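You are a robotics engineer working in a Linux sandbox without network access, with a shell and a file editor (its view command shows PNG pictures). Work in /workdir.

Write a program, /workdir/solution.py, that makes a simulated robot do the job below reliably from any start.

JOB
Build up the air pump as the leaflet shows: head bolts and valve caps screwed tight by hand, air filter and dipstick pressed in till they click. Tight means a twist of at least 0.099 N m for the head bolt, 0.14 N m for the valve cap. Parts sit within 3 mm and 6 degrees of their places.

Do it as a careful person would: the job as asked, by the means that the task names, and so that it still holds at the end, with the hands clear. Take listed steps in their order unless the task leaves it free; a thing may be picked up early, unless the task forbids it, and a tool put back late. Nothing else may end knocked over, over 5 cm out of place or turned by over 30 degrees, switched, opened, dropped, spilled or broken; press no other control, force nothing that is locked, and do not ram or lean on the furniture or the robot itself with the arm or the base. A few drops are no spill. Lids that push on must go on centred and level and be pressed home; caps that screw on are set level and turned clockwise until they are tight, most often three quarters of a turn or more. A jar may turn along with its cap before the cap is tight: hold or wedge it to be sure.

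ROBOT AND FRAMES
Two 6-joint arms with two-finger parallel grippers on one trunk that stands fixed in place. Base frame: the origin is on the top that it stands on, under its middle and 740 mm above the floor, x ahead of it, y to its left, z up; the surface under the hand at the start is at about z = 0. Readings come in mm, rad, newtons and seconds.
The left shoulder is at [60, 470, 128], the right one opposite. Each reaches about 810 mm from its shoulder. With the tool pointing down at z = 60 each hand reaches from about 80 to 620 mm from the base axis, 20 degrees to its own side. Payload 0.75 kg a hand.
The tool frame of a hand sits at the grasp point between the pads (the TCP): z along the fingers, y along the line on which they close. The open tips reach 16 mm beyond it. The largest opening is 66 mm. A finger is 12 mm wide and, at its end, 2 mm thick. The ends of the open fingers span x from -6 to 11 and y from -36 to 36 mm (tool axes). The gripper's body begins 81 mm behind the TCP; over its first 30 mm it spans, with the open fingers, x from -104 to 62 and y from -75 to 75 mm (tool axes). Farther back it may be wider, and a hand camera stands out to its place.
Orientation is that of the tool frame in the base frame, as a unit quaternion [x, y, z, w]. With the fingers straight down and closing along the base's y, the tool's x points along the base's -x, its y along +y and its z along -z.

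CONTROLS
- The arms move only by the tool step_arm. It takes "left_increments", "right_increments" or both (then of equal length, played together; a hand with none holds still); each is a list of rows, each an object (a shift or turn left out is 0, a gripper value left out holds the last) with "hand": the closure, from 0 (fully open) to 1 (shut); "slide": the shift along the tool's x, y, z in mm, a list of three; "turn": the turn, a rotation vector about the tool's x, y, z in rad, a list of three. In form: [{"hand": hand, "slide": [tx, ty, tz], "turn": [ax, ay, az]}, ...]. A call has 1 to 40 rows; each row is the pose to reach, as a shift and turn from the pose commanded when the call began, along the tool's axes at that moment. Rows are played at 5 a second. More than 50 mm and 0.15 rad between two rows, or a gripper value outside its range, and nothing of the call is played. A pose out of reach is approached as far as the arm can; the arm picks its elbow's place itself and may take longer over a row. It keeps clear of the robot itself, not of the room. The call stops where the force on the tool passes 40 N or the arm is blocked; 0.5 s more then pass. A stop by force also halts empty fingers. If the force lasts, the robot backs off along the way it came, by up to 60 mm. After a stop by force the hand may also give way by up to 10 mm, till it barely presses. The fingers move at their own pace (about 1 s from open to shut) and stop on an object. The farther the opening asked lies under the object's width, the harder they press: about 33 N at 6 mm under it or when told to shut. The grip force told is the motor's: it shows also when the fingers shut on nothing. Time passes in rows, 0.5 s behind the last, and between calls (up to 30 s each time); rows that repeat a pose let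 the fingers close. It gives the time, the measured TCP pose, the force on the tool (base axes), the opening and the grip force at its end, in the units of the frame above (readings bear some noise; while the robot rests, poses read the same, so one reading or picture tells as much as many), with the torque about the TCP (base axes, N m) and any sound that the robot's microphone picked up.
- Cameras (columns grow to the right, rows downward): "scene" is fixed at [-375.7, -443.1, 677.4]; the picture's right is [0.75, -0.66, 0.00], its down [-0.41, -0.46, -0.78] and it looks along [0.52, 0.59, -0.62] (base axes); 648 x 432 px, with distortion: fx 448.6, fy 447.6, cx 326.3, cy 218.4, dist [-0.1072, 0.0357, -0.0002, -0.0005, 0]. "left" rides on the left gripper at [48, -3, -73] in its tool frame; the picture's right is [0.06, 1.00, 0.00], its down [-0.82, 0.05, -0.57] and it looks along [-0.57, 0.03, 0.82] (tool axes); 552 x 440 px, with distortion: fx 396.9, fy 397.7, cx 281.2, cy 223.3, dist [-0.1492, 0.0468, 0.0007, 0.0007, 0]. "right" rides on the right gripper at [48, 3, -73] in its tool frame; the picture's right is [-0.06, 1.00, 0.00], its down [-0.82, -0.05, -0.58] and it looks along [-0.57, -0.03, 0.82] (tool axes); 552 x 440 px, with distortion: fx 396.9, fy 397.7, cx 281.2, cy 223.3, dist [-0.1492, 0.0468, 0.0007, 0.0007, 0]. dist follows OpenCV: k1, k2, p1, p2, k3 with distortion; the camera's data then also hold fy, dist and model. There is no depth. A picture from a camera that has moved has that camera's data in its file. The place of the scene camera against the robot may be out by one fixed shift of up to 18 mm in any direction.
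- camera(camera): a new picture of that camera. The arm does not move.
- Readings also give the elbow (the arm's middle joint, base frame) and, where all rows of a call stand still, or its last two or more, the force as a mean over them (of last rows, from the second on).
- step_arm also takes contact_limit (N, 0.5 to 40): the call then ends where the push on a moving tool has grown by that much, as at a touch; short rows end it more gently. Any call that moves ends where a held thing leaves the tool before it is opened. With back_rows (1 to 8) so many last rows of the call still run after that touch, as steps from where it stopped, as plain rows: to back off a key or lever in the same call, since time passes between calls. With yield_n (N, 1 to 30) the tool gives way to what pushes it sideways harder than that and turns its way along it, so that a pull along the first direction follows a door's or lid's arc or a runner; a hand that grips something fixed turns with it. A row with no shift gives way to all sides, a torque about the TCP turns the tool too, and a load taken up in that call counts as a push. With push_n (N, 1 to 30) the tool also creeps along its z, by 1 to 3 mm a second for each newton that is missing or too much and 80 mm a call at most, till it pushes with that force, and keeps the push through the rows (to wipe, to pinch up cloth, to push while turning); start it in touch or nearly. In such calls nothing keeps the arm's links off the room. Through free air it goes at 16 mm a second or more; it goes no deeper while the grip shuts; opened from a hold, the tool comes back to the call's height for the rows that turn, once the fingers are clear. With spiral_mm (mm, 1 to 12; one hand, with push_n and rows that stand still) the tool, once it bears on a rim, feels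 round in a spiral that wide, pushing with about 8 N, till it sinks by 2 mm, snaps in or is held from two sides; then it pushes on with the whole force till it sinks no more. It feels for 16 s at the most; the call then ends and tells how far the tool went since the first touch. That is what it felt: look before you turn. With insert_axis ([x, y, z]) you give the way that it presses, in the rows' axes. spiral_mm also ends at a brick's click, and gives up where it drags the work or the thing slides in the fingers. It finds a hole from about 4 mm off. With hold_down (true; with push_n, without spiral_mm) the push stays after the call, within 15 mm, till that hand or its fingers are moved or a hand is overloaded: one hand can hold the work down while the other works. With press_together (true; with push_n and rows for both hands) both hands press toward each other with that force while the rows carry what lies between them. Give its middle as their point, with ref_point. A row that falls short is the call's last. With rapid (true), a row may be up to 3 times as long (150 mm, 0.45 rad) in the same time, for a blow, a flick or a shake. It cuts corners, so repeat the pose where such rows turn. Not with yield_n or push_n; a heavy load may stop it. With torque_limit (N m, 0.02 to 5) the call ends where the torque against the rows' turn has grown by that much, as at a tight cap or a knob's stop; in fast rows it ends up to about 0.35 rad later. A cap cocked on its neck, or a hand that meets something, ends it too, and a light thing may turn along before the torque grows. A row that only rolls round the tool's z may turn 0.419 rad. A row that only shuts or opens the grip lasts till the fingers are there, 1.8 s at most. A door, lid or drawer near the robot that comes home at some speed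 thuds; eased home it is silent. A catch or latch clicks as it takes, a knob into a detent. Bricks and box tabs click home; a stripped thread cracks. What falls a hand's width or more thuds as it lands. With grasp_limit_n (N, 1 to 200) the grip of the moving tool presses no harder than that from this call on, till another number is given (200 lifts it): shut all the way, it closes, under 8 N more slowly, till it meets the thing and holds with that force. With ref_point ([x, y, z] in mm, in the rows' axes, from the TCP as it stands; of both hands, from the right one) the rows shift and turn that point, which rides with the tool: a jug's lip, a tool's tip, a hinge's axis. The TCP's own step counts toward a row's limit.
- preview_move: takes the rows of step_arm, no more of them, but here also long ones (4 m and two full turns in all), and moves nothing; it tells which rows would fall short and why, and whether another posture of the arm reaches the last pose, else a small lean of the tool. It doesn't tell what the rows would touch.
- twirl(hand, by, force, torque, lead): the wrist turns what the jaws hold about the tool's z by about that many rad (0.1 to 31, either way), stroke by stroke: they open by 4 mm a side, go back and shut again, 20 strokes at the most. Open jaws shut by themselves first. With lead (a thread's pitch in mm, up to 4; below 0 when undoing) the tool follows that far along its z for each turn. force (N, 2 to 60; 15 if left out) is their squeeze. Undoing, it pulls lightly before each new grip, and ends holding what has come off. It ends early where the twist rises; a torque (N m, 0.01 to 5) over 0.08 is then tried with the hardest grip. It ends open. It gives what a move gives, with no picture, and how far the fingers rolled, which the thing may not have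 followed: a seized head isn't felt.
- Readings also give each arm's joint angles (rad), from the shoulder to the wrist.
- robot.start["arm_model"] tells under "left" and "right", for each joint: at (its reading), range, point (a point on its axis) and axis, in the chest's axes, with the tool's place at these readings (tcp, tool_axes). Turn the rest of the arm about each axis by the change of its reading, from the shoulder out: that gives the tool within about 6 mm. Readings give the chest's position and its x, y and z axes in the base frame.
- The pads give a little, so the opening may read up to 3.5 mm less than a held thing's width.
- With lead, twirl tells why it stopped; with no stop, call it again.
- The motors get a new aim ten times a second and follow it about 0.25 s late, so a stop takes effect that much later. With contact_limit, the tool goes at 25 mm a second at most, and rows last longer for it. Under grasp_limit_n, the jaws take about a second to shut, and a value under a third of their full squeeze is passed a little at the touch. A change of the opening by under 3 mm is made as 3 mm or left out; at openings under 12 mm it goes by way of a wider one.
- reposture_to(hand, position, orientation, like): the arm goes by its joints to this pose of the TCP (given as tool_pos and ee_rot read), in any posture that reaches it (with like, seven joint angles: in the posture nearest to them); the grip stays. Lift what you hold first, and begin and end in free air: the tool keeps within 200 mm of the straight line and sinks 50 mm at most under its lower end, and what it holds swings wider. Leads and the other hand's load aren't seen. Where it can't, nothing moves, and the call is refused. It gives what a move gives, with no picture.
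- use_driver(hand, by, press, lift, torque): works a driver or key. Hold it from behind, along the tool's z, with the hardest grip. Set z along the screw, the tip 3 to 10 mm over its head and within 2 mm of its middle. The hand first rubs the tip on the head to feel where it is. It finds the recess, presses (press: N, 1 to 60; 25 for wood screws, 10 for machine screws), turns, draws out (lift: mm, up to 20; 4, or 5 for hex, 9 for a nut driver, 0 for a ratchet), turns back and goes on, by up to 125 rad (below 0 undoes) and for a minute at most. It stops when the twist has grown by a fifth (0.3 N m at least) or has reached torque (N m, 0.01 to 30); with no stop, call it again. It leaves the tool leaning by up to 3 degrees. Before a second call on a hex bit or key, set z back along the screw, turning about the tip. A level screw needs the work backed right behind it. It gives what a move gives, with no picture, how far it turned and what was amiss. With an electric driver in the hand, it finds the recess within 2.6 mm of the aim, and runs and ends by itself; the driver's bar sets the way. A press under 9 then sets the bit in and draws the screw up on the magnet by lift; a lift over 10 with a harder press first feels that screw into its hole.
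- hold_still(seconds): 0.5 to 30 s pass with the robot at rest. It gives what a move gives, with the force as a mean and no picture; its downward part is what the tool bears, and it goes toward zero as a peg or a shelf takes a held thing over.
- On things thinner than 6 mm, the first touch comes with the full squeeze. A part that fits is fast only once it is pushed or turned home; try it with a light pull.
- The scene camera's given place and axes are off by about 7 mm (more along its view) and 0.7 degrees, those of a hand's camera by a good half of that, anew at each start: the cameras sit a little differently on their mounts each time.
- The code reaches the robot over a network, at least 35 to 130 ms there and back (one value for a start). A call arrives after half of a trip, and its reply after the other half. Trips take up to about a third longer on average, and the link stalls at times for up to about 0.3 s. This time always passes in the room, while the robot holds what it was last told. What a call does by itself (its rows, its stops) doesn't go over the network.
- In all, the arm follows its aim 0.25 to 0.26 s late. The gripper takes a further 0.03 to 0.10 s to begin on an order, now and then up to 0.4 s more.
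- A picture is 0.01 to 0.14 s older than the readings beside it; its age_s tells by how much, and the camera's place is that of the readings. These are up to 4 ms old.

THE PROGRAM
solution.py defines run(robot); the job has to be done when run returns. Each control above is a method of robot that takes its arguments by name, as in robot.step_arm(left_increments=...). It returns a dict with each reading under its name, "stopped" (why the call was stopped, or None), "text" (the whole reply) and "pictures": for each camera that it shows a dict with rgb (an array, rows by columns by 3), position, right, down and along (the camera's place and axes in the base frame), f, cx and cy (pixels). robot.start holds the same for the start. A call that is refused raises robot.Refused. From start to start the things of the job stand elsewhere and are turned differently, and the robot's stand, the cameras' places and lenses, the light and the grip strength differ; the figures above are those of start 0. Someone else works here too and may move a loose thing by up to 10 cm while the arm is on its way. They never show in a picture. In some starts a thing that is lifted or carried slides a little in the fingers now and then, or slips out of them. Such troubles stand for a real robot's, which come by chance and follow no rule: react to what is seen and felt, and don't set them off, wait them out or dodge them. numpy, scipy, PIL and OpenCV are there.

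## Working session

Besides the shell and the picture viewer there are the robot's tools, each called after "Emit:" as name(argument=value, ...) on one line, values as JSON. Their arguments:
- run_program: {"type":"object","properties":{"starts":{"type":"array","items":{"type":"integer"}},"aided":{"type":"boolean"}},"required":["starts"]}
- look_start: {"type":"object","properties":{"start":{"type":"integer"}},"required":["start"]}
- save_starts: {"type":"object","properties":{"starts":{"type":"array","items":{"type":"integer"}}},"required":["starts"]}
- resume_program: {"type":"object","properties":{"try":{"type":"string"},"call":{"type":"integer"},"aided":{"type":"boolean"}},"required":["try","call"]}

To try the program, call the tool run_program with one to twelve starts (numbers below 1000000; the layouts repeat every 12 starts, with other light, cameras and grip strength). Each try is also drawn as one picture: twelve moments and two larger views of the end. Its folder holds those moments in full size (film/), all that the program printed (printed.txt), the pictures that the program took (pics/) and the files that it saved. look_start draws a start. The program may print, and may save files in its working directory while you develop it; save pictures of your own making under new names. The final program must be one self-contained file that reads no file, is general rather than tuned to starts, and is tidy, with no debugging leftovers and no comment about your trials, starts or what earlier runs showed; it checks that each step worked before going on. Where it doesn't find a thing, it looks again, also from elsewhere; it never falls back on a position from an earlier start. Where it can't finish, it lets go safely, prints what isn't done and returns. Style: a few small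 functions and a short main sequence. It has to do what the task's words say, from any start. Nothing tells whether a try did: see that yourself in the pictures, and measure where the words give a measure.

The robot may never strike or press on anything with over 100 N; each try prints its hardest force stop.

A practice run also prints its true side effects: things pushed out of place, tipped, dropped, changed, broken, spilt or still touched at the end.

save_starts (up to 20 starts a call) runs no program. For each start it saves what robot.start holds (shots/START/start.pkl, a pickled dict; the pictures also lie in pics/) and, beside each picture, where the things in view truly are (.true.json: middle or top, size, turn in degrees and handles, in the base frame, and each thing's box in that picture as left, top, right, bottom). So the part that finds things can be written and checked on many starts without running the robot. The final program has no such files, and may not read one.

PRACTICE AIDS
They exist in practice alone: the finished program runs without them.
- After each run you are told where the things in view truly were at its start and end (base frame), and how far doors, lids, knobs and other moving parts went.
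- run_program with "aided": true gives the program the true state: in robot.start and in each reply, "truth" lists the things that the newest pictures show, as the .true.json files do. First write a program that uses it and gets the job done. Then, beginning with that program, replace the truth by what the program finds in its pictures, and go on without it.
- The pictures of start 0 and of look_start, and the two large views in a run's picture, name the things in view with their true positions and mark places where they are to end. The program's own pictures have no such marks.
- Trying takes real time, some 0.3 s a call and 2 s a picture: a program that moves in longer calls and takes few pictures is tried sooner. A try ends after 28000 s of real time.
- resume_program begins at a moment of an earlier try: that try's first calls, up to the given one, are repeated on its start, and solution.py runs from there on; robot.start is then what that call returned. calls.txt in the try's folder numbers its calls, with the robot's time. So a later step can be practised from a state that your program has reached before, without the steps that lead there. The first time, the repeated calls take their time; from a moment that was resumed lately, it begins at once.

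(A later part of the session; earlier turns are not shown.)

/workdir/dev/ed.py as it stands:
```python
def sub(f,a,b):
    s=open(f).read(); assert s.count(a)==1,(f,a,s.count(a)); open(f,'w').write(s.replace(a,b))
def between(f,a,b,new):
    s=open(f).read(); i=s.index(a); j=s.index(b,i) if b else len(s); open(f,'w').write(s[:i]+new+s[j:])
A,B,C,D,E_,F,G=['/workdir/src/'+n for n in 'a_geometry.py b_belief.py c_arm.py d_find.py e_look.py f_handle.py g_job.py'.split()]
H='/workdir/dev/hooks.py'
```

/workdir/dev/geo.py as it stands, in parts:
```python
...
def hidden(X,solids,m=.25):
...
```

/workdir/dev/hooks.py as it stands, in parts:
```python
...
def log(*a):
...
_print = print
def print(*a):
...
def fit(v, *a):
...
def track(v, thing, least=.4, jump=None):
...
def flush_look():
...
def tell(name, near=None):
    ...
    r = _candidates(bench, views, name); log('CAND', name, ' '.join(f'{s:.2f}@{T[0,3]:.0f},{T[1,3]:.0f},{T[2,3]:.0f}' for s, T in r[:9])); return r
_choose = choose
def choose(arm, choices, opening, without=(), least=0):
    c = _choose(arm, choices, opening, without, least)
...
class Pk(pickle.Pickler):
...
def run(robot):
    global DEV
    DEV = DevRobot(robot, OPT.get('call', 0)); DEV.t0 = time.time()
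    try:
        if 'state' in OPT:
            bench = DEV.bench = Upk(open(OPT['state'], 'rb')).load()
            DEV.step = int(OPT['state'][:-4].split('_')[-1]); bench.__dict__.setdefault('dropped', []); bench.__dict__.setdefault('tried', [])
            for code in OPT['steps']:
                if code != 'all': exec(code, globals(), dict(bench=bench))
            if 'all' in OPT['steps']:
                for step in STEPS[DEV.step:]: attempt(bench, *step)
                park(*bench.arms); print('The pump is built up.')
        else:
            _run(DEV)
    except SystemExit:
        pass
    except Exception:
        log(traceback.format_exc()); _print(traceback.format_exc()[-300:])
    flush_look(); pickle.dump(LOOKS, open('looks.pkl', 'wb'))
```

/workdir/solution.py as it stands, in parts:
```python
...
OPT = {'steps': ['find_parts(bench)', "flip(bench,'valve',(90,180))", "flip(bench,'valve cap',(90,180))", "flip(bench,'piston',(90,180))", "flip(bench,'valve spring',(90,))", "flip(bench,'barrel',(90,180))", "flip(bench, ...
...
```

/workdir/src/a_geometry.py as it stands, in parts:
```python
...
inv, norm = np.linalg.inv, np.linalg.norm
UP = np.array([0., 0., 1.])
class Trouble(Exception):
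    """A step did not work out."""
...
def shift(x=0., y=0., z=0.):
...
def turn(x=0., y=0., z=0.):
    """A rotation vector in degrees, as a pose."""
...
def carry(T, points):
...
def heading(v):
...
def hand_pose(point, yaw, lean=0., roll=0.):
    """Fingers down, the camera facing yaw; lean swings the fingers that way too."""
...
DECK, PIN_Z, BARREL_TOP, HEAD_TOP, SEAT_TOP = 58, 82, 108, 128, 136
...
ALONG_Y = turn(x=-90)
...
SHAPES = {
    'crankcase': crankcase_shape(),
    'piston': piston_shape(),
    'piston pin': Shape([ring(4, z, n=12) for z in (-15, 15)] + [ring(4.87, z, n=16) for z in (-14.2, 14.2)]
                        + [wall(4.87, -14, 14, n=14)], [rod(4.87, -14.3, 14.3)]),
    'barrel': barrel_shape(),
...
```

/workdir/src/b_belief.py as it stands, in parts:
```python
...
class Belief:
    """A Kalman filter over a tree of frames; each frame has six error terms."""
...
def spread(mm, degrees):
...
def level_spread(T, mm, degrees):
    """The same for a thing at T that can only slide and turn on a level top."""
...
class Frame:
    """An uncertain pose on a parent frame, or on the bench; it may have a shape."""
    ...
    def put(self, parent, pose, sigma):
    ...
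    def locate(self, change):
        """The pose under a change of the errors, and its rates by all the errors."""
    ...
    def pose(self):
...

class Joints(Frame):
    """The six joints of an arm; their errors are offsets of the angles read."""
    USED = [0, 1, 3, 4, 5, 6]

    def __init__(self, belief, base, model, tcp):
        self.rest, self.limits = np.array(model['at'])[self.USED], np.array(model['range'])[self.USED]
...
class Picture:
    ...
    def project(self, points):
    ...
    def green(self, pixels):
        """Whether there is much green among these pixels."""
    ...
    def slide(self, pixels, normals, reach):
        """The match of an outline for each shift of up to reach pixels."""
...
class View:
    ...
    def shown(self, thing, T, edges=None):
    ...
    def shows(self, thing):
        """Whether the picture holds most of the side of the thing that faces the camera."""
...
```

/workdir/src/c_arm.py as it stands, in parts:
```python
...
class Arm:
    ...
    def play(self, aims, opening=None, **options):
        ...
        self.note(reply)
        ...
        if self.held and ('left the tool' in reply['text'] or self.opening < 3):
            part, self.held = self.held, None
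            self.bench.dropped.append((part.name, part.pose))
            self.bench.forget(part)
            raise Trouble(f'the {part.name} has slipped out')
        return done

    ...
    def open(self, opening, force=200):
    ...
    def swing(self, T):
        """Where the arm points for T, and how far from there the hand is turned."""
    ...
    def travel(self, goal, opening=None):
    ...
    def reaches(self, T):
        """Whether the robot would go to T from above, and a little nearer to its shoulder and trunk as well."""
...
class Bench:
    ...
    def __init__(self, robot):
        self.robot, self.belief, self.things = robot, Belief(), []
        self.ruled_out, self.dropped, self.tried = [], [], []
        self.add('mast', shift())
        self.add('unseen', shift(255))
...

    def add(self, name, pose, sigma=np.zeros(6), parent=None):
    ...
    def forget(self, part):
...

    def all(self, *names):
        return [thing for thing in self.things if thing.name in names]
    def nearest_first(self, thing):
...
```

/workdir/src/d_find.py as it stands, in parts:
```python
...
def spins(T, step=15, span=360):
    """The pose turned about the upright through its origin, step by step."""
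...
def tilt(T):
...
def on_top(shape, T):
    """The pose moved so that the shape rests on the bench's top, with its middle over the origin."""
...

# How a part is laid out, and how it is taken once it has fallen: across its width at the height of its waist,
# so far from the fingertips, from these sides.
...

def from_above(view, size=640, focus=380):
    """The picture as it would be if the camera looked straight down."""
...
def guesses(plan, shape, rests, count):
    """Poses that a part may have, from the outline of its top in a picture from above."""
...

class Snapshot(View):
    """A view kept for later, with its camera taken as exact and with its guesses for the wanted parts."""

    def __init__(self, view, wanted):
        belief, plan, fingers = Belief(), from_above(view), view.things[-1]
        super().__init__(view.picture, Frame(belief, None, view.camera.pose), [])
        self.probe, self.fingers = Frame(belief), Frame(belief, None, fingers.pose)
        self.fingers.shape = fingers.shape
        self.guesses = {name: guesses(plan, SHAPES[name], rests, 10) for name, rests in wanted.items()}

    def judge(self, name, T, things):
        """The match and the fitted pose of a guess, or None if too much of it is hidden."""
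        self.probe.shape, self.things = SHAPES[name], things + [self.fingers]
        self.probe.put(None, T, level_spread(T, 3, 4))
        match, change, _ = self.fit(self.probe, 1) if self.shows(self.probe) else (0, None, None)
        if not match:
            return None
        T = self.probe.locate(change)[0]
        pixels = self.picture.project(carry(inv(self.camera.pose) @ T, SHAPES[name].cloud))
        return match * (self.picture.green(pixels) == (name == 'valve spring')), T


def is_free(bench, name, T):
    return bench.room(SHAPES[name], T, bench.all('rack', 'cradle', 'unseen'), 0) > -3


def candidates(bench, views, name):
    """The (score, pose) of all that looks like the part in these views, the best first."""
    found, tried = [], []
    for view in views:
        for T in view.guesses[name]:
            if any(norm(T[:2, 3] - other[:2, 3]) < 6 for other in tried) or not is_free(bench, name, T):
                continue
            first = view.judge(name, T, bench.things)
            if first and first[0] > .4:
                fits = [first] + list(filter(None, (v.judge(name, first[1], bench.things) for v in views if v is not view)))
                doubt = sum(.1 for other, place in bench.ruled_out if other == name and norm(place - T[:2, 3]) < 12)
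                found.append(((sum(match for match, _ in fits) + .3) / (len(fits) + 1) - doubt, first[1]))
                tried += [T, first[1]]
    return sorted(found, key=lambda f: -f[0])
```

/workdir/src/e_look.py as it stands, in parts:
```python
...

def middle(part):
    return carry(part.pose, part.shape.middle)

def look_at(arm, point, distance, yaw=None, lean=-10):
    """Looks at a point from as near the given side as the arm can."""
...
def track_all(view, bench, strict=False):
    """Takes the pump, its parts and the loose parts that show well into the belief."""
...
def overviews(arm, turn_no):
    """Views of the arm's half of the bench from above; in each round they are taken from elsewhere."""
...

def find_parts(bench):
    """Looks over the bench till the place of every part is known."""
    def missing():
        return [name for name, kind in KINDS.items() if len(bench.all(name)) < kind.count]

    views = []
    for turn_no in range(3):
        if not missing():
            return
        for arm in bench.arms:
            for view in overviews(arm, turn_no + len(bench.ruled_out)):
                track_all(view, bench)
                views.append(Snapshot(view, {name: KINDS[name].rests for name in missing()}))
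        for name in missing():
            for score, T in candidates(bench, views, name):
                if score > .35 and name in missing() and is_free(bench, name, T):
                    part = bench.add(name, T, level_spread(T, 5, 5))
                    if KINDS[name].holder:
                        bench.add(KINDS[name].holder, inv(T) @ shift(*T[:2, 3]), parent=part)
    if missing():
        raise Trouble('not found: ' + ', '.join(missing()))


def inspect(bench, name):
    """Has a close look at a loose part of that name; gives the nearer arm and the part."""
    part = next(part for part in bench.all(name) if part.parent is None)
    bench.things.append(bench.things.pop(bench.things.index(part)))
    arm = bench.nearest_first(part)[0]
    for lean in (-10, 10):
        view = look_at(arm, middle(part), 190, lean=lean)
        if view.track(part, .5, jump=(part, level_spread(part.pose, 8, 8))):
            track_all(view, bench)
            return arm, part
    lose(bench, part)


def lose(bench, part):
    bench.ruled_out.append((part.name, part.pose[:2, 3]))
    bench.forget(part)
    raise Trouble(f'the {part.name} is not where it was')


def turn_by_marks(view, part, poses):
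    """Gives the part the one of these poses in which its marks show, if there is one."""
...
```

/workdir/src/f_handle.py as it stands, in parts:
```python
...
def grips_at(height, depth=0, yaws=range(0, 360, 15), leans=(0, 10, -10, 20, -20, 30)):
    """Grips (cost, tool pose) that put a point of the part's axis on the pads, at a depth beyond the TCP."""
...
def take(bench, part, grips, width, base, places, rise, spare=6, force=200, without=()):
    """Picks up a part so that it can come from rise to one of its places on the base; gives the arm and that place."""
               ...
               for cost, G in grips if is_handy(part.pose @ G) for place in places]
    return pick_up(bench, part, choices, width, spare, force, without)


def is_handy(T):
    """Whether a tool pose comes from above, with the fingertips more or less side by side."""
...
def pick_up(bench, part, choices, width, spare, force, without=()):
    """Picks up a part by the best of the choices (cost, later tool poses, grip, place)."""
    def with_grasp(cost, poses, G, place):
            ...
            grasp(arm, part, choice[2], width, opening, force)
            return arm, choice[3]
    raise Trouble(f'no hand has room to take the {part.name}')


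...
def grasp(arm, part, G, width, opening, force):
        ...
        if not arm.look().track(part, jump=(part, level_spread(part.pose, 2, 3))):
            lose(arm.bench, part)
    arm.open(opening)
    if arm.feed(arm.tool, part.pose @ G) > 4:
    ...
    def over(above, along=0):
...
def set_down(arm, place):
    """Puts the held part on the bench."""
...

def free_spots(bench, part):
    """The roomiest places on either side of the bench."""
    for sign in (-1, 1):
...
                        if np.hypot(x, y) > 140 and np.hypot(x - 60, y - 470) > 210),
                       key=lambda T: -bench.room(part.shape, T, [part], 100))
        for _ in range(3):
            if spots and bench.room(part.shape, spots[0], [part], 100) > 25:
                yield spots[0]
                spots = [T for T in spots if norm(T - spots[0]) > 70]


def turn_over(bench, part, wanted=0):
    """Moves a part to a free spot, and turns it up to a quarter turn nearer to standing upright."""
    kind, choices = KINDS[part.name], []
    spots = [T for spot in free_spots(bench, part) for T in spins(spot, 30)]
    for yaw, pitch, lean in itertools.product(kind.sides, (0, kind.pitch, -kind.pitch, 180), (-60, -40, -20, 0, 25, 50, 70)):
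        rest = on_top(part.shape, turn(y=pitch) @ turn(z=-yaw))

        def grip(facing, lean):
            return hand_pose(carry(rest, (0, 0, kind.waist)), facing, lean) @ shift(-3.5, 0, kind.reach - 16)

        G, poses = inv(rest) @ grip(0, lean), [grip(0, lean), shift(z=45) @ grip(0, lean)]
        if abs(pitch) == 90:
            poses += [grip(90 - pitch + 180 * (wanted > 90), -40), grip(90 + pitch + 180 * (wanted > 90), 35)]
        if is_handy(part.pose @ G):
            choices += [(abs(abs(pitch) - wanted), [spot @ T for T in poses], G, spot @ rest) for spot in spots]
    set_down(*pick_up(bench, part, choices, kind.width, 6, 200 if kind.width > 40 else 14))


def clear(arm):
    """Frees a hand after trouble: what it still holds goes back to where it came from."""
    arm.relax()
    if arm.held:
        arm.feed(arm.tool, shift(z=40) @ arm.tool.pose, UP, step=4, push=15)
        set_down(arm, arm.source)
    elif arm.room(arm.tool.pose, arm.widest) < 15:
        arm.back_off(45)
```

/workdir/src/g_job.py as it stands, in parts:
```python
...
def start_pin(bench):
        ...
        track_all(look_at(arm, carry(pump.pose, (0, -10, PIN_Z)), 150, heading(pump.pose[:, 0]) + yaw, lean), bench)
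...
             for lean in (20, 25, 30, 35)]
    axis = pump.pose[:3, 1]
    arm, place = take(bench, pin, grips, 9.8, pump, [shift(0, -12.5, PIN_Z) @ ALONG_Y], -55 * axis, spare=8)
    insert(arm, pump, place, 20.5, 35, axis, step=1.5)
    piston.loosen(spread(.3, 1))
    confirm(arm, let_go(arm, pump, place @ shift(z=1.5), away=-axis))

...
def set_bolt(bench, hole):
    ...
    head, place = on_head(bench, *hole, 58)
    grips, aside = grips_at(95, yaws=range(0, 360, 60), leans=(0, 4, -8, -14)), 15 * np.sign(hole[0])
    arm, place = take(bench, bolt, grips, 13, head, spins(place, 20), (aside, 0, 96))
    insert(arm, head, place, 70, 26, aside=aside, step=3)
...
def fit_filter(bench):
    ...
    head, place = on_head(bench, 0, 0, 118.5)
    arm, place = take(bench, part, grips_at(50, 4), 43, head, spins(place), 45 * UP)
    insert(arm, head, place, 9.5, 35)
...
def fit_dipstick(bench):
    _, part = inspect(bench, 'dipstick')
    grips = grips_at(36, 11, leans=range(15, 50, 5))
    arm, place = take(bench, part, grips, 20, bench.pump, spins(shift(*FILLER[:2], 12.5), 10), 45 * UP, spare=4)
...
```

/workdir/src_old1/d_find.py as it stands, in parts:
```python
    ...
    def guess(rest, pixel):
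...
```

```bash
cd /workdir; cat > /tmp/e6.py <<'E'
exec(open('/workdir/dev/ed.py').read())
sub(C,"""            part, self.held = self.held, None
            self.bench.dropped.append((part.name, part.pose))
            self.bench.forget(part)
            raise Trouble(f'the {part.name} has slipped out')""","""            part, self.held = self.held, None
            self.bench.lose(part, 'has slipped out')""")
sub(C,"        self.ruled_out, self.dropped, self.tried = [], [], []\n","        self.lost, self.tried = collections.defaultdict(list), []\n")
sub(C,'''    def all(self, *names):''','''    def lose(self, part, how='is not where it was'):
        self.lost[part.name].append(middle(part))
        self.forget(part)
        raise Trouble(f'the {part.name} {how}')

    def all(self, *names):''')
between(E_,"def lose(bench, part):","def turn_by_marks","")
between(E_,"def middle(part):","def look_at","")
sub(B,'''class Joints(Frame):''','''def middle(thing):
    return carry(thing.pose, thing.shape.middle)


class Joints(Frame):''')
sub(F,"            lose(arm.bench, part)\n    arm.open(opening)","            arm.bench.lose(part)\n    arm.open(opening)")
sub(F,"        lose(arm.bench, part)\n    if not verdict","        arm.bench.lose(part)\n    if not verdict")
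between(D,"# How a part is laid out","def from_above",'''ROUND = range(0, 360, 30)
Kind = collections.namedtuple('Kind', 'count rests holder falls sides width waist reach')
Kind.__doc__ = """How many there are of a part, how it is laid out and in what, and at which tilts it may lie after a fall.
It is then taken from one of the sides, across its width at the height of its waist, with the fingertips reaching past."""
KINDS = {
    'barrel': Kind(1, spins(shift(), 10, 90), None, (17, 36, 60, 90, 130, 168, 180), (0, 90, 180, 270), 58, 25, 14),
    'head': Kind(1, spins(shift(), 6, 180), None, (180,), (90, 270), 58, 11, 7),
    'piston': Kind(1, [shift()], None, (90, 180), ROUND, 36, 17, 13),
    'air filter': Kind(1, [shift(z=20)], 'rack', (71, 90, 180), ROUND, 43, 48, 7),
    'valve cap': Kind(2, [shift()], None, (90, 180), ROUND, 30, 11, 7),
    'valve spring': Kind(2, [shift()], None, (90,), ROUND, 15, 7.5, 3),
    'head bolt': Kind(4, spins(shift(z=5), 20, 60), 'rack', (88,), ROUND, 14, 90, 2.5),
    'piston pin': Kind(1, spins(shift(z=20.8) @ ALONG_Y, 15, 180), 'cradle', (90,), ROUND, 10, 0, 2),
    'dipstick': Kind(1, [shift(z=4)], 'rack', (90, 180), ROUND, 20, 33, 5),
    'valve': Kind(2, [shift()], None, (90,), ROUND, 15, 7, 3),
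}


def fallen_rests(name):
    kind, shape = KINDS[name], SHAPES[name]
    return [T for pitch in kind.falls for T in spins(on_top(shape, turn(y=pitch) @ turn(z=90)),
            360 if pitch == 180 and kind.sides is ROUND else min(15, 360 // shape.radius))]


''')
between(D,"class Snapshot(View):",None,'''class Snapshot(View):
    """A view kept for later, with its camera taken as exact and with its guesses for the wanted parts."""

    def __init__(self, view, wanted):
        belief, plan, fingers = Belief(), from_above(view), view.things[-1]
        super().__init__(view.picture, Frame(belief, None, view.camera.pose), [])
        self.probe, self.fingers = Frame(belief), Frame(belief, None, fingers.pose)
        self.fingers.shape = fingers.shape
        self.guesses = {name: guesses(plan, SHAPES[name], rests, 10) for name, rests in wanted.items()}

    def suppose(self, name, T, things, sigma=np.zeros(6)):
        """The pixels and normals of the edges that a part at T would show."""
        self.probe.shape, self.things = SHAPES[name], things + [self.fingers]
        self.probe.put(None, T, sigma)
        return self.shown(self.probe, inv(self.camera.pose) @ T)[2:]

    def likeness(self, name, T, things):
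        """A quick, rough match of a guess."""
        pixels, normals = self.suppose(name, T, things)
        return self.picture.slide(pixels, normals, 25).max() if len(pixels) > 12 else 0

    def judge(self, name, T, things, sigma):
        """The match, the fitted pose and the number of edge points of a guess, or None if too much of it is hidden."""
        count = len(self.suppose(name, T, things, sigma)[0])
        match, change, _ = self.fit(self.probe, 1) if self.shows(self.probe) else (0, None, None)
        if not match:
            return None
        T = self.probe.locate(change)[0]
        pixels = self.picture.project(carry(inv(self.camera.pose) @ T, SHAPES[name].cloud))
        return match * (self.picture.green(pixels) == (name == 'valve spring')), T, count


def is_free(bench, name, T):
    return bench.room(SHAPES[name], T, bench.all('rack', 'cradle', 'unseen'), 0) > -3


def candidates(bench, views, name):
    """The (score, pose) of all that looks like the part in these views, the best first."""
    def judge(view, T):
        return view.judge(name, T, bench.things, level_spread(T, 3, 4))

    found, tried = [], []
    for view in views:
        for T in view.guesses[name]:
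            if any(norm(T[:3] - other[:3]) < 6 for other in tried) or not is_free(bench, name, T):
                continue
            first = judge(view, T)
            if first and first[0] > .4:
                fits = [first] + list(filter(None, (judge(other, first[1]) for other in views if other is not view)))
                doubt = sum(.1 for place in bench.lost.get(name, ()) if norm(place - carry(T, SHAPES[name].middle)) < 12)
                found.append(((sum(fit[0] for fit in fits) + .3) / (len(fits) + 1) - doubt, first[1]))
                tried += [T, first[1]]
    return sorted(found, key=lambda f: -f[0])
''')
between(E_,"def find_parts(bench):","def turn_by_marks",'''def find_parts(bench):
    """Looks over the bench till the place of every part is known; one that was lost may have fallen over."""
    def missing():
        return [name for name, kind in KINDS.items() if len(bench.all(name)) < kind.count]

    for turn_no in range(4):
        wanted = {name: KINDS[name].rests + (fallen_rests(name) if name in bench.lost else []) for name in missing()}
        if not wanted:
            return
        views = [Snapshot(track_all(view, bench), wanted) for arm in bench.arms for view in overviews(arm, turn_no)]
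        for name in wanted:
            for score, T in candidates(bench, views, name)[:8]:
                if score > .35 and name in missing() and is_free(bench, name, T):
                    part, kind = bench.add(name, T, level_spread(T, 5, 5)), KINDS[name]
                    if kind.holder and norm(T[2] - kind.rests[0][2]) < .5:
                        bench.add(kind.holder, inv(T) @ shift(*T[:2, 3]), parent=part)
                    elif name in bench.lost and not examine(bench, part):
                        bench.forget(part)
    if missing():
        raise Trouble('not found: ' + ', '.join(missing()))


def examine(bench, part):
    """Finds out from three sides which way up a part lies; tells whether it is there at all."""
    name, shape, arm = part.name, part.shape, bench.nearest_first(part)[0]
    views = [Snapshot(look_at(arm, middle(part), 140 + shape.radius, arm.swing(part.pose)[0] + yaw, lean), {})
             for yaw, lean in ((0, -25), (100, 5), (-100, 5))]
    others = [thing for thing in bench.things if thing is not part]
    rests = fallen_rests(name) + ([] if KINDS[name].holder else KINDS[name].rests)
    poses = [shift(*middle(part)[:2]) @ T for T in rests]
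    poses.sort(key=lambda T: -sum(view.likeness(name, T, others) for view in views))
    slack, verdicts = spread(2, 4) * (shape.radius > 30), []
    for T in poses[:12]:
        fits = []
        for view in views:
            fits += filter(None, [view.judge(name, T, others, np.hypot(level_spread(T, 5, 6), slack))])
            T = fits[0][1] if fits else T
        verdicts.append((sum((match - .35) * count for match, _, count in fits), sum(fit[0] for fit in fits) / max(len(fits), 2), T))
    _, match, T = max(verdicts, key=lambda verdict: verdict[0])
    part.put(None, T, np.hypot(level_spread(T, 3, 4), slack))
    return match > .48


def look_closely(bench, part):
    """Takes a loose part into the belief from close by; gives the nearer arm."""
    arm = bench.nearest_first(part)[0]
    for lean in (-10, 10):
        view = look_at(arm, middle(part), 190, lean=lean)
        if view.track(part, .5, jump=(part, level_spread(part.pose, 8, 8))):
            track_all(view, bench)
            return arm
    bench.lose(part)


''')
between(F,"def free_spots","def clear(arm)",'''def free_spots(bench, part):
    """The roomiest places on either side of the bench."""
    def room(T):
        return bench.room(part.shape, T, [part], 100)

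    for sign in (-1, 1):
        spots = sorted((shift(x, y * sign) for x in range(20, 201, 20) for y in range(100, 301, 20)
                        if np.hypot(x, y) > 140 and np.hypot(x - 60, y - 470) > 210), key=room, reverse=True)
        for _ in range(3):
            if spots and room(spots[0]) > 20:
                yield spots[0]
                spots = [T for T in spots if norm(T - spots[0]) > 70]


def turn_over(bench, part, wanted):
    """Moves a part to a free spot, and turns it by up to a quarter turn toward the tilt wanted."""
    kind, choices = KINDS[part.name], []
    spots = [T for spot in free_spots(bench, part) for T in spins(spot, 30)]
    on_side = 90 if part.name != 'head' else 70 + 40 * (wanted > 90)
    for yaw, pitch, lean in itertools.product(kind.sides, (0, on_side, -on_side, 180), (-60, -40, -20, 0, 25, 50, 70)):
        rest = on_top(part.shape, turn(y=pitch) @ turn(z=-yaw))

        def grip(facing, lean):
            return hand_pose(carry(rest, (0, 0, kind.waist)), facing, lean) @ shift(-3.5, 0, kind.reach - 16)

        G, poses = inv(rest) @ grip(0, lean), [grip(0, lean), shift(z=45) @ grip(0, lean)]
        if abs(pitch) == 90:
            poses += [grip(90 - pitch + 180 * (wanted > 90), -40), grip(90 + pitch + 180 * (wanted > 90), 35)]
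        if is_handy(part.pose @ G):
            choices += [(abs(abs(pitch) - wanted), [spot @ T for T in poses], G, spot @ rest) for spot in spots]
    arm, place = pick_up(bench, part, choices, kind.width, 6, 200 if part.shape.radius > 30 else 14)
    if not arm:
        raise Trouble(f'no hand has room to take the {part.name}')
    set_down(arm, place)
    if not examine(bench, part):
        bench.lose(part)


def inspect(bench, name):
    """Gives the nearer arm and a loose part of that name, which it first turns over if it has fallen."""
    part, wanted = next(part for part in bench.all(name) if part.parent is None), 90 if KINDS[name].holder else 0
    bench.things.append(bench.things.pop(bench.things.index(part)))
    for _ in range(5):
        arm = look_closely(bench, part)
        if tilt(part.pose) < wanted + 9:
            return arm, part
        turn_over(bench, part, wanted)
    raise Trouble(f'the {name} does not stay upright')


''')
sub(F,"""    return pick_up(bench, part, choices, width, spare, force, without)
""","""    arm, place = pick_up(bench, part, choices, width, spare, force, without)
    if not arm:
        if not any(thing.parent is part for thing in bench.things):
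            turn_over(bench, part, 90 if KINDS[part.name].holder else 0)
        raise Trouble(f'the {part.name} lay awkwardly')
    return arm, place
""")
sub(F,"""            return arm, choice[3]
    raise Trouble(f'no hand has room to take the {part.name}')
""","""            return arm, choice[3]
    return None, None
""")
sub(F,'''"""Picks up a part by the best of the choices (cost, later tool poses, grip, place)."""''','''"""Picks up a part by the best of the choices (cost, later tool poses, grip, place); gives the arm and the place."""''')
# richer grips
sub(G,"""    grips = [(abs(lean - 30) / 2, inv(ALONG_Y) @ hand_pose((0, -9.5, -3), 90, lean) @ shift(1.3, 0, -16))
             for lean in (20, 25, 30, 35)]
    axis = pump.pose[:3, 1]
    arm, place = take(bench, pin, grips, 9.8, pump, [shift(0, -12.5, PIN_Z) @ ALONG_Y], -55 * axis, spare=8)""",
"""    ways = [T @ turn(z=90 + heading(pin.pose[2])) for T in spins(shift(), 180)]
    ways = [T @ turn(x=-90) @ turn(z=-90 - heading(pin.pose[2])) for T in spins(shift(), 180)]
    grips = [(abs(lean - 30) / 2, inv(way) @ hand_pose((0, -9.5, -3), 90, lean) @ shift(1.3, 0, -16))
             for lean in (20, 25, 30, 35) for way in ways]
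    axis = pump.pose[:3, 1]
    arm, place = take(bench, pin, grips, 9.8, pump, [shift(0, -12.5, PIN_Z) @ way for way in ways], -55 * axis, spare=8)""")
sub(G,"    ways = [T @ turn(z=90 + heading(pin.pose[2])) for T in spins(shift(), 180)]\n","")
sub(G,"place @ shift(z=1.5), away=-axis","shift(y=1.5) @ place, away=-axis")
sub(G,"""    grips, aside = grips_at(95, yaws=range(0, 360, 60), leans=(0, 4, -8, -14)), 15 * np.sign(hole[0])
""","""    grips = grips_at(95, 0, range(0, 360, 60), (0, 4, -8, -14)) + grips_at(92, 13.5, ROUND, (-58, -65, -72))
    aside = 15 * np.sign(hole[0])
""")
sub(G,"    arm, place = take(bench, part, grips_at(50, 4), 43,","    arm, place = take(bench, part, grips_at(50, 4, leans=range(-50, 51, 10)), 43,")
sub(G,"leans=range(15, 50, 5))","leans=range(15, 60, 5))")
sub(H,"bench.__dict__.setdefault('dropped', []);","bench.__dict__.setdefault('lost', collections.defaultdict(list));")
sub(H,"_choose = choose\n","""_examine = examine
def examine(bench, part):
    _j, got = Snapshot.judge, []
    def judge(v, name, T, things, sigma):
        r = _j(v, name, T, things, sigma); got.append(f'{tilt(r[1]):.0f}/{heading(r[1][:3, 2]):.0f}:{r[0]:.2f}x{r[2]}' if r else '-'); return r
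    Snapshot.judge = judge; r = _examine(bench, part); Snapshot.judge = _j
    log('EXAMINE', part.name, r, middle(part), f'tilt {tilt(part.pose):.0f} toward {heading(part.pose[:3, 2]):.0f}'); tell(part.name, middle(part)[:2])
    log('  hyps', ' | '.join(' '.join(got[k:k + 3]) for k in range(0, len(got), 3))); return r
_choose = choose
""")
E
python3 /tmp/e6.py; python3 - <<'E'
exec(open('/workdir/dev/lib.py').read())
for P in (shift(z=20.8)@turn(z=20)@ALONG_Y, turn(z=33)@turn(y=90)@turn(z=90), turn(y=-90)@turn(z=-30)):
    ways=[T @ turn(x=-90) @ turn(z=-90 - heading(P[2])) for T in spins(shift(), 180)]
    print([ (P@inv(w))[2,:3].round(2) for w in ways], [w[:3,2].round(1) for w in ways])
for n in KINDS: print(n,len(fallen_rests(n)),round(SHAPES[n].radius),[round(T[2,3],1) for T in fallen_rests(n)[:1]])
E
```

```text
[array([0., 0., 1.]), array([0., 0., 1.])] [array([ 0., -1.,  0.]), array([0., 1., 0.])]
[array([-0., -0.,  1.]), array([0., 0., 1.])] [array([ 0., -1.,  0.]), array([0., 1., 0.])]
[array([-0., -0.,  1.]), array([ 0., -0.,  1.])] [array([ 0., -1.,  0.]), array([0., 1., 0.])]
barrel 364 47 [np.float64(8.0)]
head 72 64 [np.float64(28.0)]
piston 25 24 [np.float64(18.0)]
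air filter 73 36 [np.float64(8.3)]
valve cap 25 18 [np.float64(14.9)]
valve spring 24 10 [np.float64(7.2)]
head bolt 60 52 [np.float64(3.6)]
piston pin 24 15 [np.float64(4.9)]
dipstick 25 23 [np.float64(10.1)]
valve 24 9 [np.float64(7.5)]
```

```bash
cd /workdir; cat > /tmp/e7.py <<'E'
exec(open('/workdir/dev/ed.py').read())
between(F,"def turn_over(bench","    arm, place = pick_up(bench, part, choices, kind.width",'''def workable_tilt(part):
    """Parts that come in a holder can be taken as they lie; the others have to stand upright."""
    return 90 if KINDS[part.name].holder else 0


def turn_over(bench, part):
    """Moves a part to a free spot, and turns it by up to a quarter turn toward a workable tilt."""
    kind, choices = KINDS[part.name], []
    spots = [T for spot in free_spots(bench, part) for T in spins(spot, 30)]
    on_side = 70 if part.name == 'head' else 90
    for yaw, pitch, lean in itertools.product(kind.sides, (0, on_side, -on_side, 180), (-60, -40, -20, 0, 25, 50, 70)):
        rest = on_top(part.shape, turn(y=pitch) @ turn(z=-yaw))

        def grip(facing, lean):
            return hand_pose(carry(rest, (0, 0, kind.waist)), facing, lean) @ shift(-3.5, 0, kind.reach - 16)

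        G, poses = inv(rest) @ grip(0, lean), [grip(0, lean), shift(z=45) @ grip(0, lean)]
        if abs(pitch) == 90:
            poses += [grip(90 - pitch, -40), grip(90 + pitch, 35)]
        if is_handy(part.pose @ G) and abs(pitch) >= workable_tilt(part):
            choices += [(abs(pitch), [spot @ T for T in poses], G, spot @ rest) for spot in spots]
''')
sub(F,"turn_over(bench, part, 90 if KINDS[part.name].holder else 0)","turn_over(bench, part)")
sub(F,"""    part, wanted = next(part for part in bench.all(name) if part.parent is None), 90 if KINDS[name].holder else 0
""","""    part = next(part for part in bench.all(name) if part.parent is None)
""")
sub(F,"< wanted + 9:","< workable_tilt(part) + 9:")
sub(F,"        turn_over(bench, part, wanted)","        turn_over(bench, part)")
E
python3 /tmp/e7.py; cat > dev/extra.py <<'E'

def save(bench):
    flush_look(); Pk(open(f'state_{DEV.n}_{DEV.step}.pkl', 'wb')).dump(bench); log('SAVED')
_insert, DROPPED = insert, set()
def insert(arm, base, place, mouth, hover, axis=-UP, **kw):
    mask = OPT.get('drop', 0)
    if mask >> DEV.step & 1 and DEV.step not in DROPPED:
        DROPPED.add(DEV.step); part, bench = arm.held, arm.bench
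        rng = np.random.default_rng(int(abs(part.pose[0, 3]) * 1000) + OPT.get('seed', 0))
        for _ in range(60):
            a, b = part.pose[:3, 3], bench.pump.pose[:3, 3]
            p = a + (b - a) * rng.uniform(.05, .6) + rng.normal(0, 15, 3); p[2] = rng.uniform(50, 110)
            T = shift(*p) @ turn(z=rng.uniform(-40, 40)) @ shift(*-a) @ arm.tool.pose @ turn(y=rng.uniform(-45, 45))
            if bench.room(part.shape, shift(*p[:2]), [part], 15) >= 15 and arm.room(T, 40) >= 15 and arm.reaches(T): break
        arm.travel(T); arm.held = None; log('PRINT dev drop', part.name, middle(part))
        arm.open(arm.opening + 20); bench.lose(part, 'was dropped on purpose')
    return _insert(arm, base, place, mouth, hover, axis, **kw)
E
cat > dev/g.sh <<'E'
#!/bin/bash
# g.sh run... : the main events
for r in "$@"; do echo "## $r"; grep "PRINT\|EXAMINE\|TRUTH\|TEXT\|Error\|=== step\|CAND\|NOCHOICE" /workdir/runs/$r/log.txt | grep -v "torque_limit" | cut -c1-${W:-170}; done
E
chmod +x dev/g.sh; python3 dev/build.py all from=030_start0:70 drop=$((1+2+8+16+32)) until=6 clock=9000
```

```text
{'steps': ['all'], 'state': '/workdir/runs/030_start0/state_70_0.pkl', 'call': 70, 'drop': 59, 'until': 6, 'clock': 9000} 1809
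```

Emit:
resume_program(try="030_start0", call=70, aided=true)

```text
start 0: the program ran to its end; ended at 754 s after 384 calls; force stops 0; side effects: none; picture: runs/037_start0/film.png
truly, at the start (base frame, mm): piston middle [0.0, 104.0, 17.0], turned -96.0 degrees; piston pin middle [25.0, -100.0, 21.0], turned 1.0 degrees; cylinder barrel middle [24.0, 270.0, 28.0], turned -77.0 degrees; cylinder head middle [148.0, 226.0, 14.0], turned -98.0 degrees; brass valve middle [27.0, -173.0, 7.0], turned -67.0 degrees; valve spring middle [75.0, -56.0, 8.0], turned -68.0 degrees; brass valve middle [103.0, -141.0, 7.0], turned -115.0 degrees; valve spring middle [48.0, -248.0, 8.0], turned -115.0 degrees; head bolt middle [210.0, -131.0, 57.0], turned -90.0 degrees; head bolt middle [210.0, -167.0, 57.0], turned -90.0 degrees; head bolt middle [210.0, -203.0, 57.0], turned -90.0 degrees; head bolt middle [210.0, -239.0, 57.0], turned -90.0 degrees; valve cap middle [244.0, -33.0, 11.0], turned -55.0 degrees; valve cap middle [120.0, -198.0, 11.0], turned -68.0 degrees; air filter middle [220.0, 336.0, 50.0], turned -90.0 degrees; dipstick middle [220.0, 274.0, 26.0], turned -90.0 degrees
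truly, at the end (base frame, mm): piston middle [75.0, 61.0, 18.0], turned 90.0 degrees; piston pin middle [25.0, -100.0, 21.0], turned 1.0 degrees; cylinder barrel middle [24.0, 270.0, 28.0], turned -77.0 degrees; cylinder head middle [148.0, 226.0, 14.0], turned -98.0 degrees; brass valve middle [27.0, -173.0, 7.0], turned -67.0 degrees; valve spring middle [75.0, -56.0, 8.0], turned -68.0 degrees; brass valve middle [103.0, -141.0, 7.0], turned -115.0 degrees; valve spring middle [48.0, -248.0, 8.0], turned -115.0 degrees; head bolt middle [210.0, -131.0, 57.0], turned -90.0 degrees; head bolt middle [210.0, -167.0, 57.0], turned -90.0 degrees; head bolt middle [210.0, -203.0, 57.0], turned -90.0 degrees; head bolt middle [210.0, -239.0, 57.0], turned -90.0 degrees; valve cap middle [244.0, -33.0, 11.0], turned -55.0 degrees; valve cap middle [120.0, -198.0, 11.0], turned -68.0 degrees; air filter middle [220.0, 336.0, 50.0], turned -90.0 degrees; dipstick middle [220.0, 274.0, 26.0], turned -90.0 degrees
[161] fit_piston: the piston was dropped on purpose
[396] fit_piston: no hand has room to take the piston
[410] fit_piston: no hand has room to take the piston
[424] fit_piston: no hand has room to take the piston
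[438] fit_piston: no hand has room to take the piston
[452] fit_piston: no hand has room to take the piston
            ~~~~~~~^^^^^^^^^^^^^^^^^
  File "solution.py", line 1444, in inspect
    turn_over(bench, part)
    ~~~~~~~~~^^^^^^^^^^^^^
  File "solution.py", line 1430, in turn_over
    raise Trouble(f'no hand has room to take the {part.name}')
<run_path>.Trouble: no hand has room to take the piston
```

```bash
cd /workdir; r=$(ls -t runs | head -1); dev/g.sh $r
```

```text
## 037_start0
[70] === step 0 fit_piston () clock 91 real 0 cpu 0
[122] CAND barrel 0.66@24,268,-0
[122] CAND head 0.66@148,225,0
[122] CAND piston 0.53@-3,102,0
[122] CAND air filter 0.66@220,335,20
[122] CAND valve cap 0.65@120,-200,-0 0.64@242,-34,0 0.64@243,-35,0 0.37@190,100,0
[122] CAND valve spring 0.77@74,-58,-0 0.77@76,-58,0 0.77@75,-59,0 0.76@75,-58,0 0.73@50,-251,0
[122] CAND head bolt 0.50@210,-169,5 0.49@210,-169,5 0.47@209,-132,5 0.45@211,-204,5 0.44@211,-240,5 0.39@154,92,5 0.26@118,59,5 0.24@116,11,5 0.24@116,11,5
[122] CAND piston pin 0.63@23,-103,21 0.61@28,-103,21 0.60@24,-103,21 0.60@24,-103,21 0.59@35,-104,21 0.40@207,60,21 0.34@18,-126,21
[122] CAND dipstick 0.55@221,272,4 0.28@23,-146,4 0.26@218,-58,4 0.22@47,-73,4
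[122] CAND valve 0.63@103,-143,0 0.62@103,-143,0 0.62@102,-143,-0 0.60@27,-176,-0 0.38@31,-88,-0 0.37@21,-124,0 0.32@208,-274,-0
[160] PRINT dev drop piston [  3.83  95.79 100.98]
[161] PRINT fit_piston: the piston was dropped on purpose
[221] CAND piston 0.56@74,76,18 0.32@92,58,18
[240] EXAMINE piston False [73.35 60.45 18.00] tilt 90 toward -68
[240] TRUTH piston [([75.0, 61.0, 18.0], 90.0, 89, [0.0, 36.0])]
[293] CAND piston 0.46@74,76,18
[312] EXAMINE piston False [73.11 60.06 18.00] tilt 90 toward -69
[312] TRUTH piston [([75.0, 61.0, 18.0], 90.0, 89, [0.0, 36.0])]
[368] CAND piston 0.56@75,77,18 0.36@75,18,18 0.34@78,63,34
[387] EXAMINE piston True [74.80 59.53 18.01] tilt 90 toward -89
[387] TRUTH piston [([75.0, 61.0, 18.0], 90.0, 89, [0.0, 36.0])]
[394] NOCHOICE left 1080
[396] NOCHOICE right 1080
[396] PRINT fit_piston: no hand has room to take the piston
[408] NOCHOICE left 1080
[410] NOCHOICE right 1080
[410] PRINT fit_piston: no hand has room to take the piston
[422] NOCHOICE left 1080
[424] NOCHOICE right 1080
[424] PRINT fit_piston: no hand has room to take the piston
[436] NOCHOICE left 1080
[438] NOCHOICE right 1080
[438] PRINT fit_piston: no hand has room to take the piston
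[450] NOCHOICE left 1080
[452] NOCHOICE right 1080
[452] PRINT fit_piston: no hand has room to take the piston
```

```bash
cd /workdir; grep "hyps" runs/037_start0/log.txt | cut -c1-700; python3 dev/zz.py 5 '037_start0:piston:50:222-240,294-312,369-392'
```

```text
[240]   hyps 180/-54:0.28x94 180/-40:0.24x100 180/-100:0.36x85 | 0/31:0.29x144 0/19:0.24x136 0/83:0.28x134 | 90/1:0.28x130 90/-1:0.23x130 90/-3:0.27x125 | 90/1:0.28x146 90/-1:0.23x130 90/2:0.27x122 | 90/-2:0.27x120 90/-2:0.23x130 90/-4:0.26x126 | 90/-5:0.24x119 90/-2:0.23x130 90/-4:0.26x126 | 90/17:0.19x147 90/4:0.19x128 90/3:0.27x107 | 90/-52:0.24x132 90/-68:0.21x119 90/-66:0.17x129 | 90/-68:0.22x131 90/-89:0.51x116 90/-89:0.52x122 | 90/90:0.27x147 90/90:0.31x116 90/91:0.33x112 | 90/-146:0.06x130 - 90/-151:0.09x128 | 90/179:0.16x122 90/179:0.13x90 90/-178:0.12x127
[312]   hyps 180/-53:0.27x91 180/-66:0.22x103 180/-73:0.35x84 | 0/28:0.30x144 0/49:0.23x137 0/84:0.27x136 | 90/-2:0.29x130 90/-1:0.25x130 90/-5:0.23x125 | 90/0:0.26x146 90/-1:0.25x130 90/2:0.29x124 | 90/-2:0.26x120 90/-1:0.24x130 90/2:0.29x125 | 90/-4:0.26x119 90/-2:0.24x130 90/-3:0.23x124 | 90/10:0.25x147 90/3:0.22x127 90/1:0.22x109 | 90/-50:0.19x132 90/-66:0.18x116 90/-64:0.17x131 | 90/-69:0.21x131 90/-89:0.52x116 90/-89:0.58x122 | 90/90:0.27x147 90/91:0.31x116 90/91:0.33x111 | 90/-178:0.14x130 90/-179:0.13x88 90/-179:0.12x127 | 90/-149:0.06x130 - 90/-149:0.10x128
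[387]   hyps 180/-135:0.27x90 180/-65:0.25x103 180/-111:0.33x87 | 0/-138:0.31x145 0/-156:0.23x137 0/93:0.25x133 | 90/-2:0.28x133 90/-1:0.24x130 90/-3:0.24x124 | 90/1:0.27x146 90/-1:0.22x130 90/-2:0.20x122 | 90/-3:0.25x120 90/-1:0.24x130 90/-5:0.23x124 | 90/-7:0.24x119 90/-2:0.23x130 90/-3:0.24x126 | 90/10:0.24x147 90/-0:0.23x126 90/1:0.24x108 | 90/-66:0.20x131 90/-81:0.29x114 90/-79:0.27x121 | 90/-55:0.22x132 90/-70:0.19x119 90/-71:0.23x124 | 90/-89:0.54x131 90/-89:0.57x130 90/-89:0.57x111 | 90/90:0.27x147 90/90:0.30x116 90/91:0.35x111 | 90/-148:0.06x130 - 90/-150:0.10x128
```

View /workdir/v/s.png

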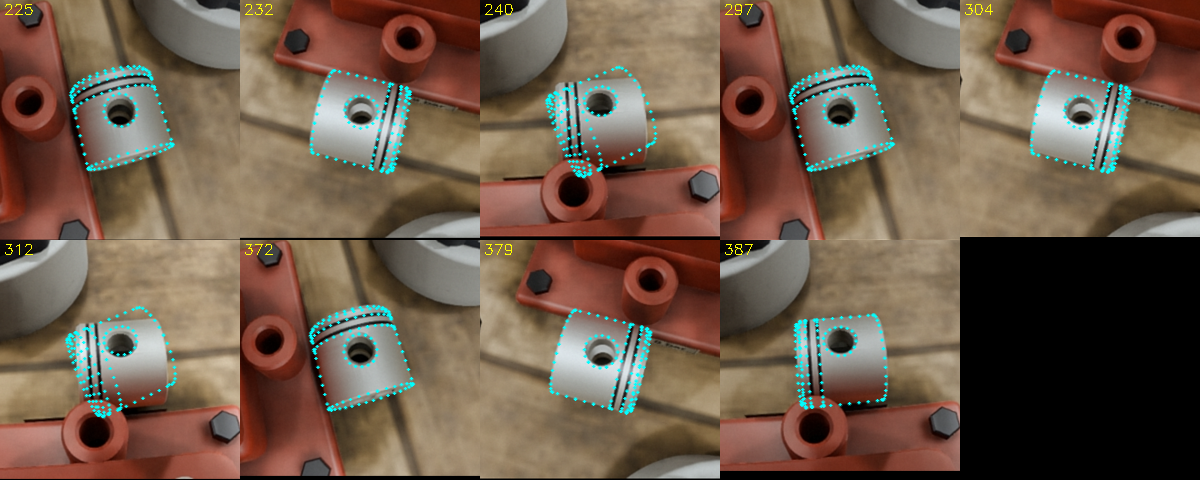

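```bash
cd /workdir; cat > /tmp/e8.py <<'E'
exec(open('/workdir/dev/ed.py').read())
between(D,"def fallen_rests","def from_above",'''def fallen_rests(name):
    kind, shape = KINDS[name], SHAPES[name]
    return [spin @ on_top(shape, turn(y=pitch) @ turn(z=90)) for pitch in kind.falls
            for spin in spins(shift(), 360 if pitch == 180 and kind.sides is ROUND else min(15, 360 // shape.radius))]


''')
between(F,"def turn_over(bench","def inspect(",'''def moves(part, spots, by_ends):
    """The choices for taking a part by its sides or its ends, and setting it down as near to a workable tilt as may be."""
    kind, on_side = KINDS[part.name], 70 if part.name == 'head' else 90
    pitches = (90, -90) if by_ends else (0, on_side, -on_side, 180)
    for yaw, pitch, lean in itertools.product(kind.sides, pitches, (-60, -40, -20, 0, 25, 50, 70)):
        rest = on_top(part.shape, turn(y=pitch) @ turn(z=-yaw))

        def grip(facing, leaning):
            return hand_pose(carry(rest, (0, 0, kind.waist)), facing, leaning) @ shift(-3.5, 0, kind.reach - 16)

        T = grip(90 * by_ends, lean)
        next_grips = [grip(90 - pitch, -40), grip(90 + pitch, 35)] if abs(pitch) == 90 else []
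        if is_handy(part.pose @ inv(rest) @ T) and abs(pitch) >= workable_tilt(part):
            for spot in spots:
                yield abs(pitch), [spot @ pose for pose in (T, shift(z=45) @ T, *next_grips)], inv(rest) @ T, spot @ rest


def turn_over(bench, part):
    """Moves a part to a free spot, and turns it by up to a quarter turn on the way."""
    spots, length = [T for spot in free_spots(bench, part) for T in spins(spot, 30)], np.ptp(part.shape.edges[:, 2])
    for spare, by_ends in itertools.product((6, 3), (False, True)[:1 + (length < 40)]):
        arm, place = pick_up(bench, part, moves(part, spots, by_ends), length if by_ends else KINDS[part.name].width,
                             spare, 200 if part.shape.radius > 30 else 14)
        if arm:
            set_down(arm, place)
            if not examine(bench, part):
                bench.lose(part)
            return
    raise Trouble(f'no hand has room to take the {part.name}')


''')
sub(H,"""    except Exception:
        log(traceback.format_exc()); _print(traceback.format_exc()[-300:])""","""    except Exception:
        log(traceback.format_exc()); _print(traceback.format_exc()[-120:])""")
E
python3 /tmp/e8.py; python3 dev/build.py all from=030_start0:70 drop=$((1+2+8+16+32)) until=6 clock=9000
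```

```text
{'steps': ['all'], 'state': '/workdir/runs/030_start0/state_70_0.pkl', 'call': 70, 'drop': 59, 'until': 6, 'clock': 9000} 1816
```

Emit:
resume_program(try="030_start0", call=70, aided=true)

```text
start 0: the program ran to its end; ended at 1484 s after 1066 calls; force stops 1, the hardest at 71 N; side effects: none; picture: runs/038_start0/film.png
truly, at the start (base frame, mm): piston middle [0.0, 104.0, 17.0], turned -96.0 degrees; piston pin middle [25.0, -100.0, 21.0], turned 1.0 degrees; cylinder barrel middle [24.0, 270.0, 28.0], turned -77.0 degrees; cylinder head middle [148.0, 226.0, 14.0], turned -98.0 degrees; brass valve middle [27.0, -173.0, 7.0], turned -67.0 degrees; valve spring middle [75.0, -56.0, 8.0], turned -68.0 degrees; brass valve middle [103.0, -141.0, 7.0], turned -115.0 degrees; valve spring middle [48.0, -248.0, 8.0], turned -115.0 degrees; head bolt middle [210.0, -131.0, 57.0], turned -90.0 degrees; head bolt middle [210.0, -167.0, 57.0], turned -90.0 degrees; head bolt middle [210.0, -203.0, 57.0], turned -90.0 degrees; head bolt middle [210.0, -239.0, 57.0], turned -90.0 degrees; valve cap middle [244.0, -33.0, 11.0], turned -55.0 degrees; valve cap middle [120.0, -198.0, 11.0], turned -68.0 degrees; air filter middle [220.0, 336.0, 50.0], turned -90.0 degrees; dipstick middle [220.0, 274.0, 26.0], turned -90.0 degrees
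truly, at the end (base frame, mm): piston middle [155.0, 50.0, 82.0], turned -88.0 degrees; piston pin middle [200.0, -300.0, 5.0], turned 90.0 degrees; cylinder barrel middle [24.0, 270.0, 28.0], turned -77.0 degrees; cylinder head middle [148.0, 226.0, 14.0], turned -98.0 degrees; brass valve middle [27.0, -173.0, 7.0], turned -67.0 degrees; valve spring middle [75.0, -56.0, 8.0], turned -68.0 degrees; brass valve middle [103.0, -141.0, 7.0], turned -115.0 degrees; valve spring middle [48.0, -248.0, 8.0], turned -115.0 degrees; head bolt middle [210.0, -131.0, 57.0], turned -90.0 degrees; head bolt middle [210.0, -167.0, 57.0], turned -90.0 degrees; head bolt middle [210.0, -203.0, 57.0], turned -90.0 degrees; head bolt middle [210.0, -239.0, 57.0], turned -90.0 degrees; valve cap middle [244.0, -33.0, 11.0], turned -55.0 degrees; valve cap middle [120.0, -197.0, 11.0], turned -68.0 degrees; air filter middle [220.0, 336.0, 50.0], turned -90.0 degrees; dipstick middle [220.0, 274.0, 26.0], turned -90.0 degrees
[161] fit_piston: the piston was dropped on purpose
[577] start_pin: the piston pin was dropped on purpose
[724] start_pin: the piston pin lay awkwardly
[826] start_pin: the piston pin lay awkwardly
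[859] start_pin: the piston pin is not where it was
[1047] start_pin: the piston pin lay awkwardly
[1133] start_pin: the piston pin lay awkwardly
line 1196, in take
    raise Trouble(f'the {part.name} lay awkwardly')
<run_path>.Trouble: the piston pin lay awkwardly
```

```bash
cd /workdir; r=$(ls -t runs | head -1); dev/g.sh $r | grep -v "^\[122\]"
```

```text
## 038_start0
[70] === step 0 fit_piston () clock 91 real 0 cpu 0
[160] PRINT dev drop piston [ 20.20 110.84  80.77]
[161] PRINT fit_piston: the piston was dropped on purpose
[221] CAND piston 
[273] CAND piston 
[328] CAND piston 0.49@-2,145,18 0.49@-1,146,18
[343] EXAMINE piston True [-11.18 158.53  18.01] tilt 90 toward 126
[343] TRUTH piston [([-11.0, 161.0, 18.0], -145.0, 90, [-7.0, 43.0])]
[399] EXAMINE piston True [ 20.07 140.23  18.01] tilt 90 toward -180
[399] TRUTH piston [([20.0, 142.0, 18.0], -90.0, 90, [-7.0, 43.0])]
[463] EXAMINE piston True [ 57.63 198.15  16.56] tilt 0 toward 118
[463] TRUTH piston [([58.0, 200.0, 17.0], -40.0, 0, [0.0, 34.0])]
[535] TRUTH piston [([155.0, 50.0, 82.0], -88.0, 0, [65.0, 99.0])]
[535] === step 1 start_pin () clock 678 real 477 cpu 143
[576] PRINT dev drop piston pin [ 50.15 -77.78  58.22]
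[577] PRINT start_pin: the piston pin was dropped on purpose
[633] CAND piston pin 0.60@55,-106,5 0.56@50,-108,5 0.49@50,-109,21 0.48@57,-114,21 0.46@60,-97,21 0.43@196,55,21 0.42@63,-118,21 0.41@205,40,5 0.39@28,-89,21
[651] EXAMINE piston pin True [  52.42 -106.92    4.90] tilt 90 toward -87
[651] TRUTH piston pin [([52.0, -105.0, 5.0], 3.0, 90, [-1.0, 12.0])]
[664] NOCHOICE right 16
[667] NOCHOICE left 16
[667] NOCHOICE right 1008
[667] NOCHOICE left 1008
[724] EXAMINE piston pin True [ 200.39 -298.30    4.90] tilt 90 toward 151
[724] TRUTH piston pin [([199.0, -297.0, 5.0], 61.0, 90, [-2.0, 12.0])]
[724] PRINT start_pin: the piston pin lay awkwardly
[745] NOCHOICE right 16
[748] NOCHOICE left 16
[826] EXAMINE piston pin True [ 201.01 -297.76    4.90] tilt 90 toward -180
[826] TRUTH piston pin [([200.0, -297.0, 5.0], -90.0, 90, [-2.0, 12.0])]
[826] PRINT start_pin: the piston pin lay awkwardly
[847] NOCHOICE right 16
[850] NOCHOICE left 16
[859] PRINT start_pin: the piston pin is not where it was
[918] CAND piston pin 0.62@186,52,21 0.55@147,-357,5 0.44@138,-353,21 0.41@30,-89,21 0.39@28,-108,21 0.39@40,-108,21 0.37@245,277,21 0.33@26,-105,5
[946] EXAMINE piston pin True [ 146.66 -356.91    4.89] tilt 90 toward -76
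[946] TRUTH piston pin [([145.0, -356.0, 5.0], 14.0, 90, [-1.0, 11.0])]
[960] NOCHOICE right 16
[963] NOCHOICE left 16
[995] TEXT step_arm {} stops so far: 1, the hardest at 71 N | stopped in row 2 (right hand): the force on the tool passed its limit at 71 N (the readings are from after t
[1047] EXAMINE piston pin True [ 204.35 -299.38    4.90] tilt 90 toward 150
[1047] TRUTH piston pin [([203.0, -299.0, 5.0], -121.0, 90, [-1.0, 11.0])]
[1047] PRINT start_pin: the piston pin lay awkwardly
[1067] NOCHOICE right 16
[1070] NOCHOICE left 16
[1133] EXAMINE piston pin True [ 200.69 -301.23    4.90] tilt 90 toward -179
[1133] TRUTH piston pin [([200.0, -300.0, 5.0], 90.0, 90, [-1.0, 11.0])]
[1133] PRINT start_pin: the piston pin lay awkwardly
```

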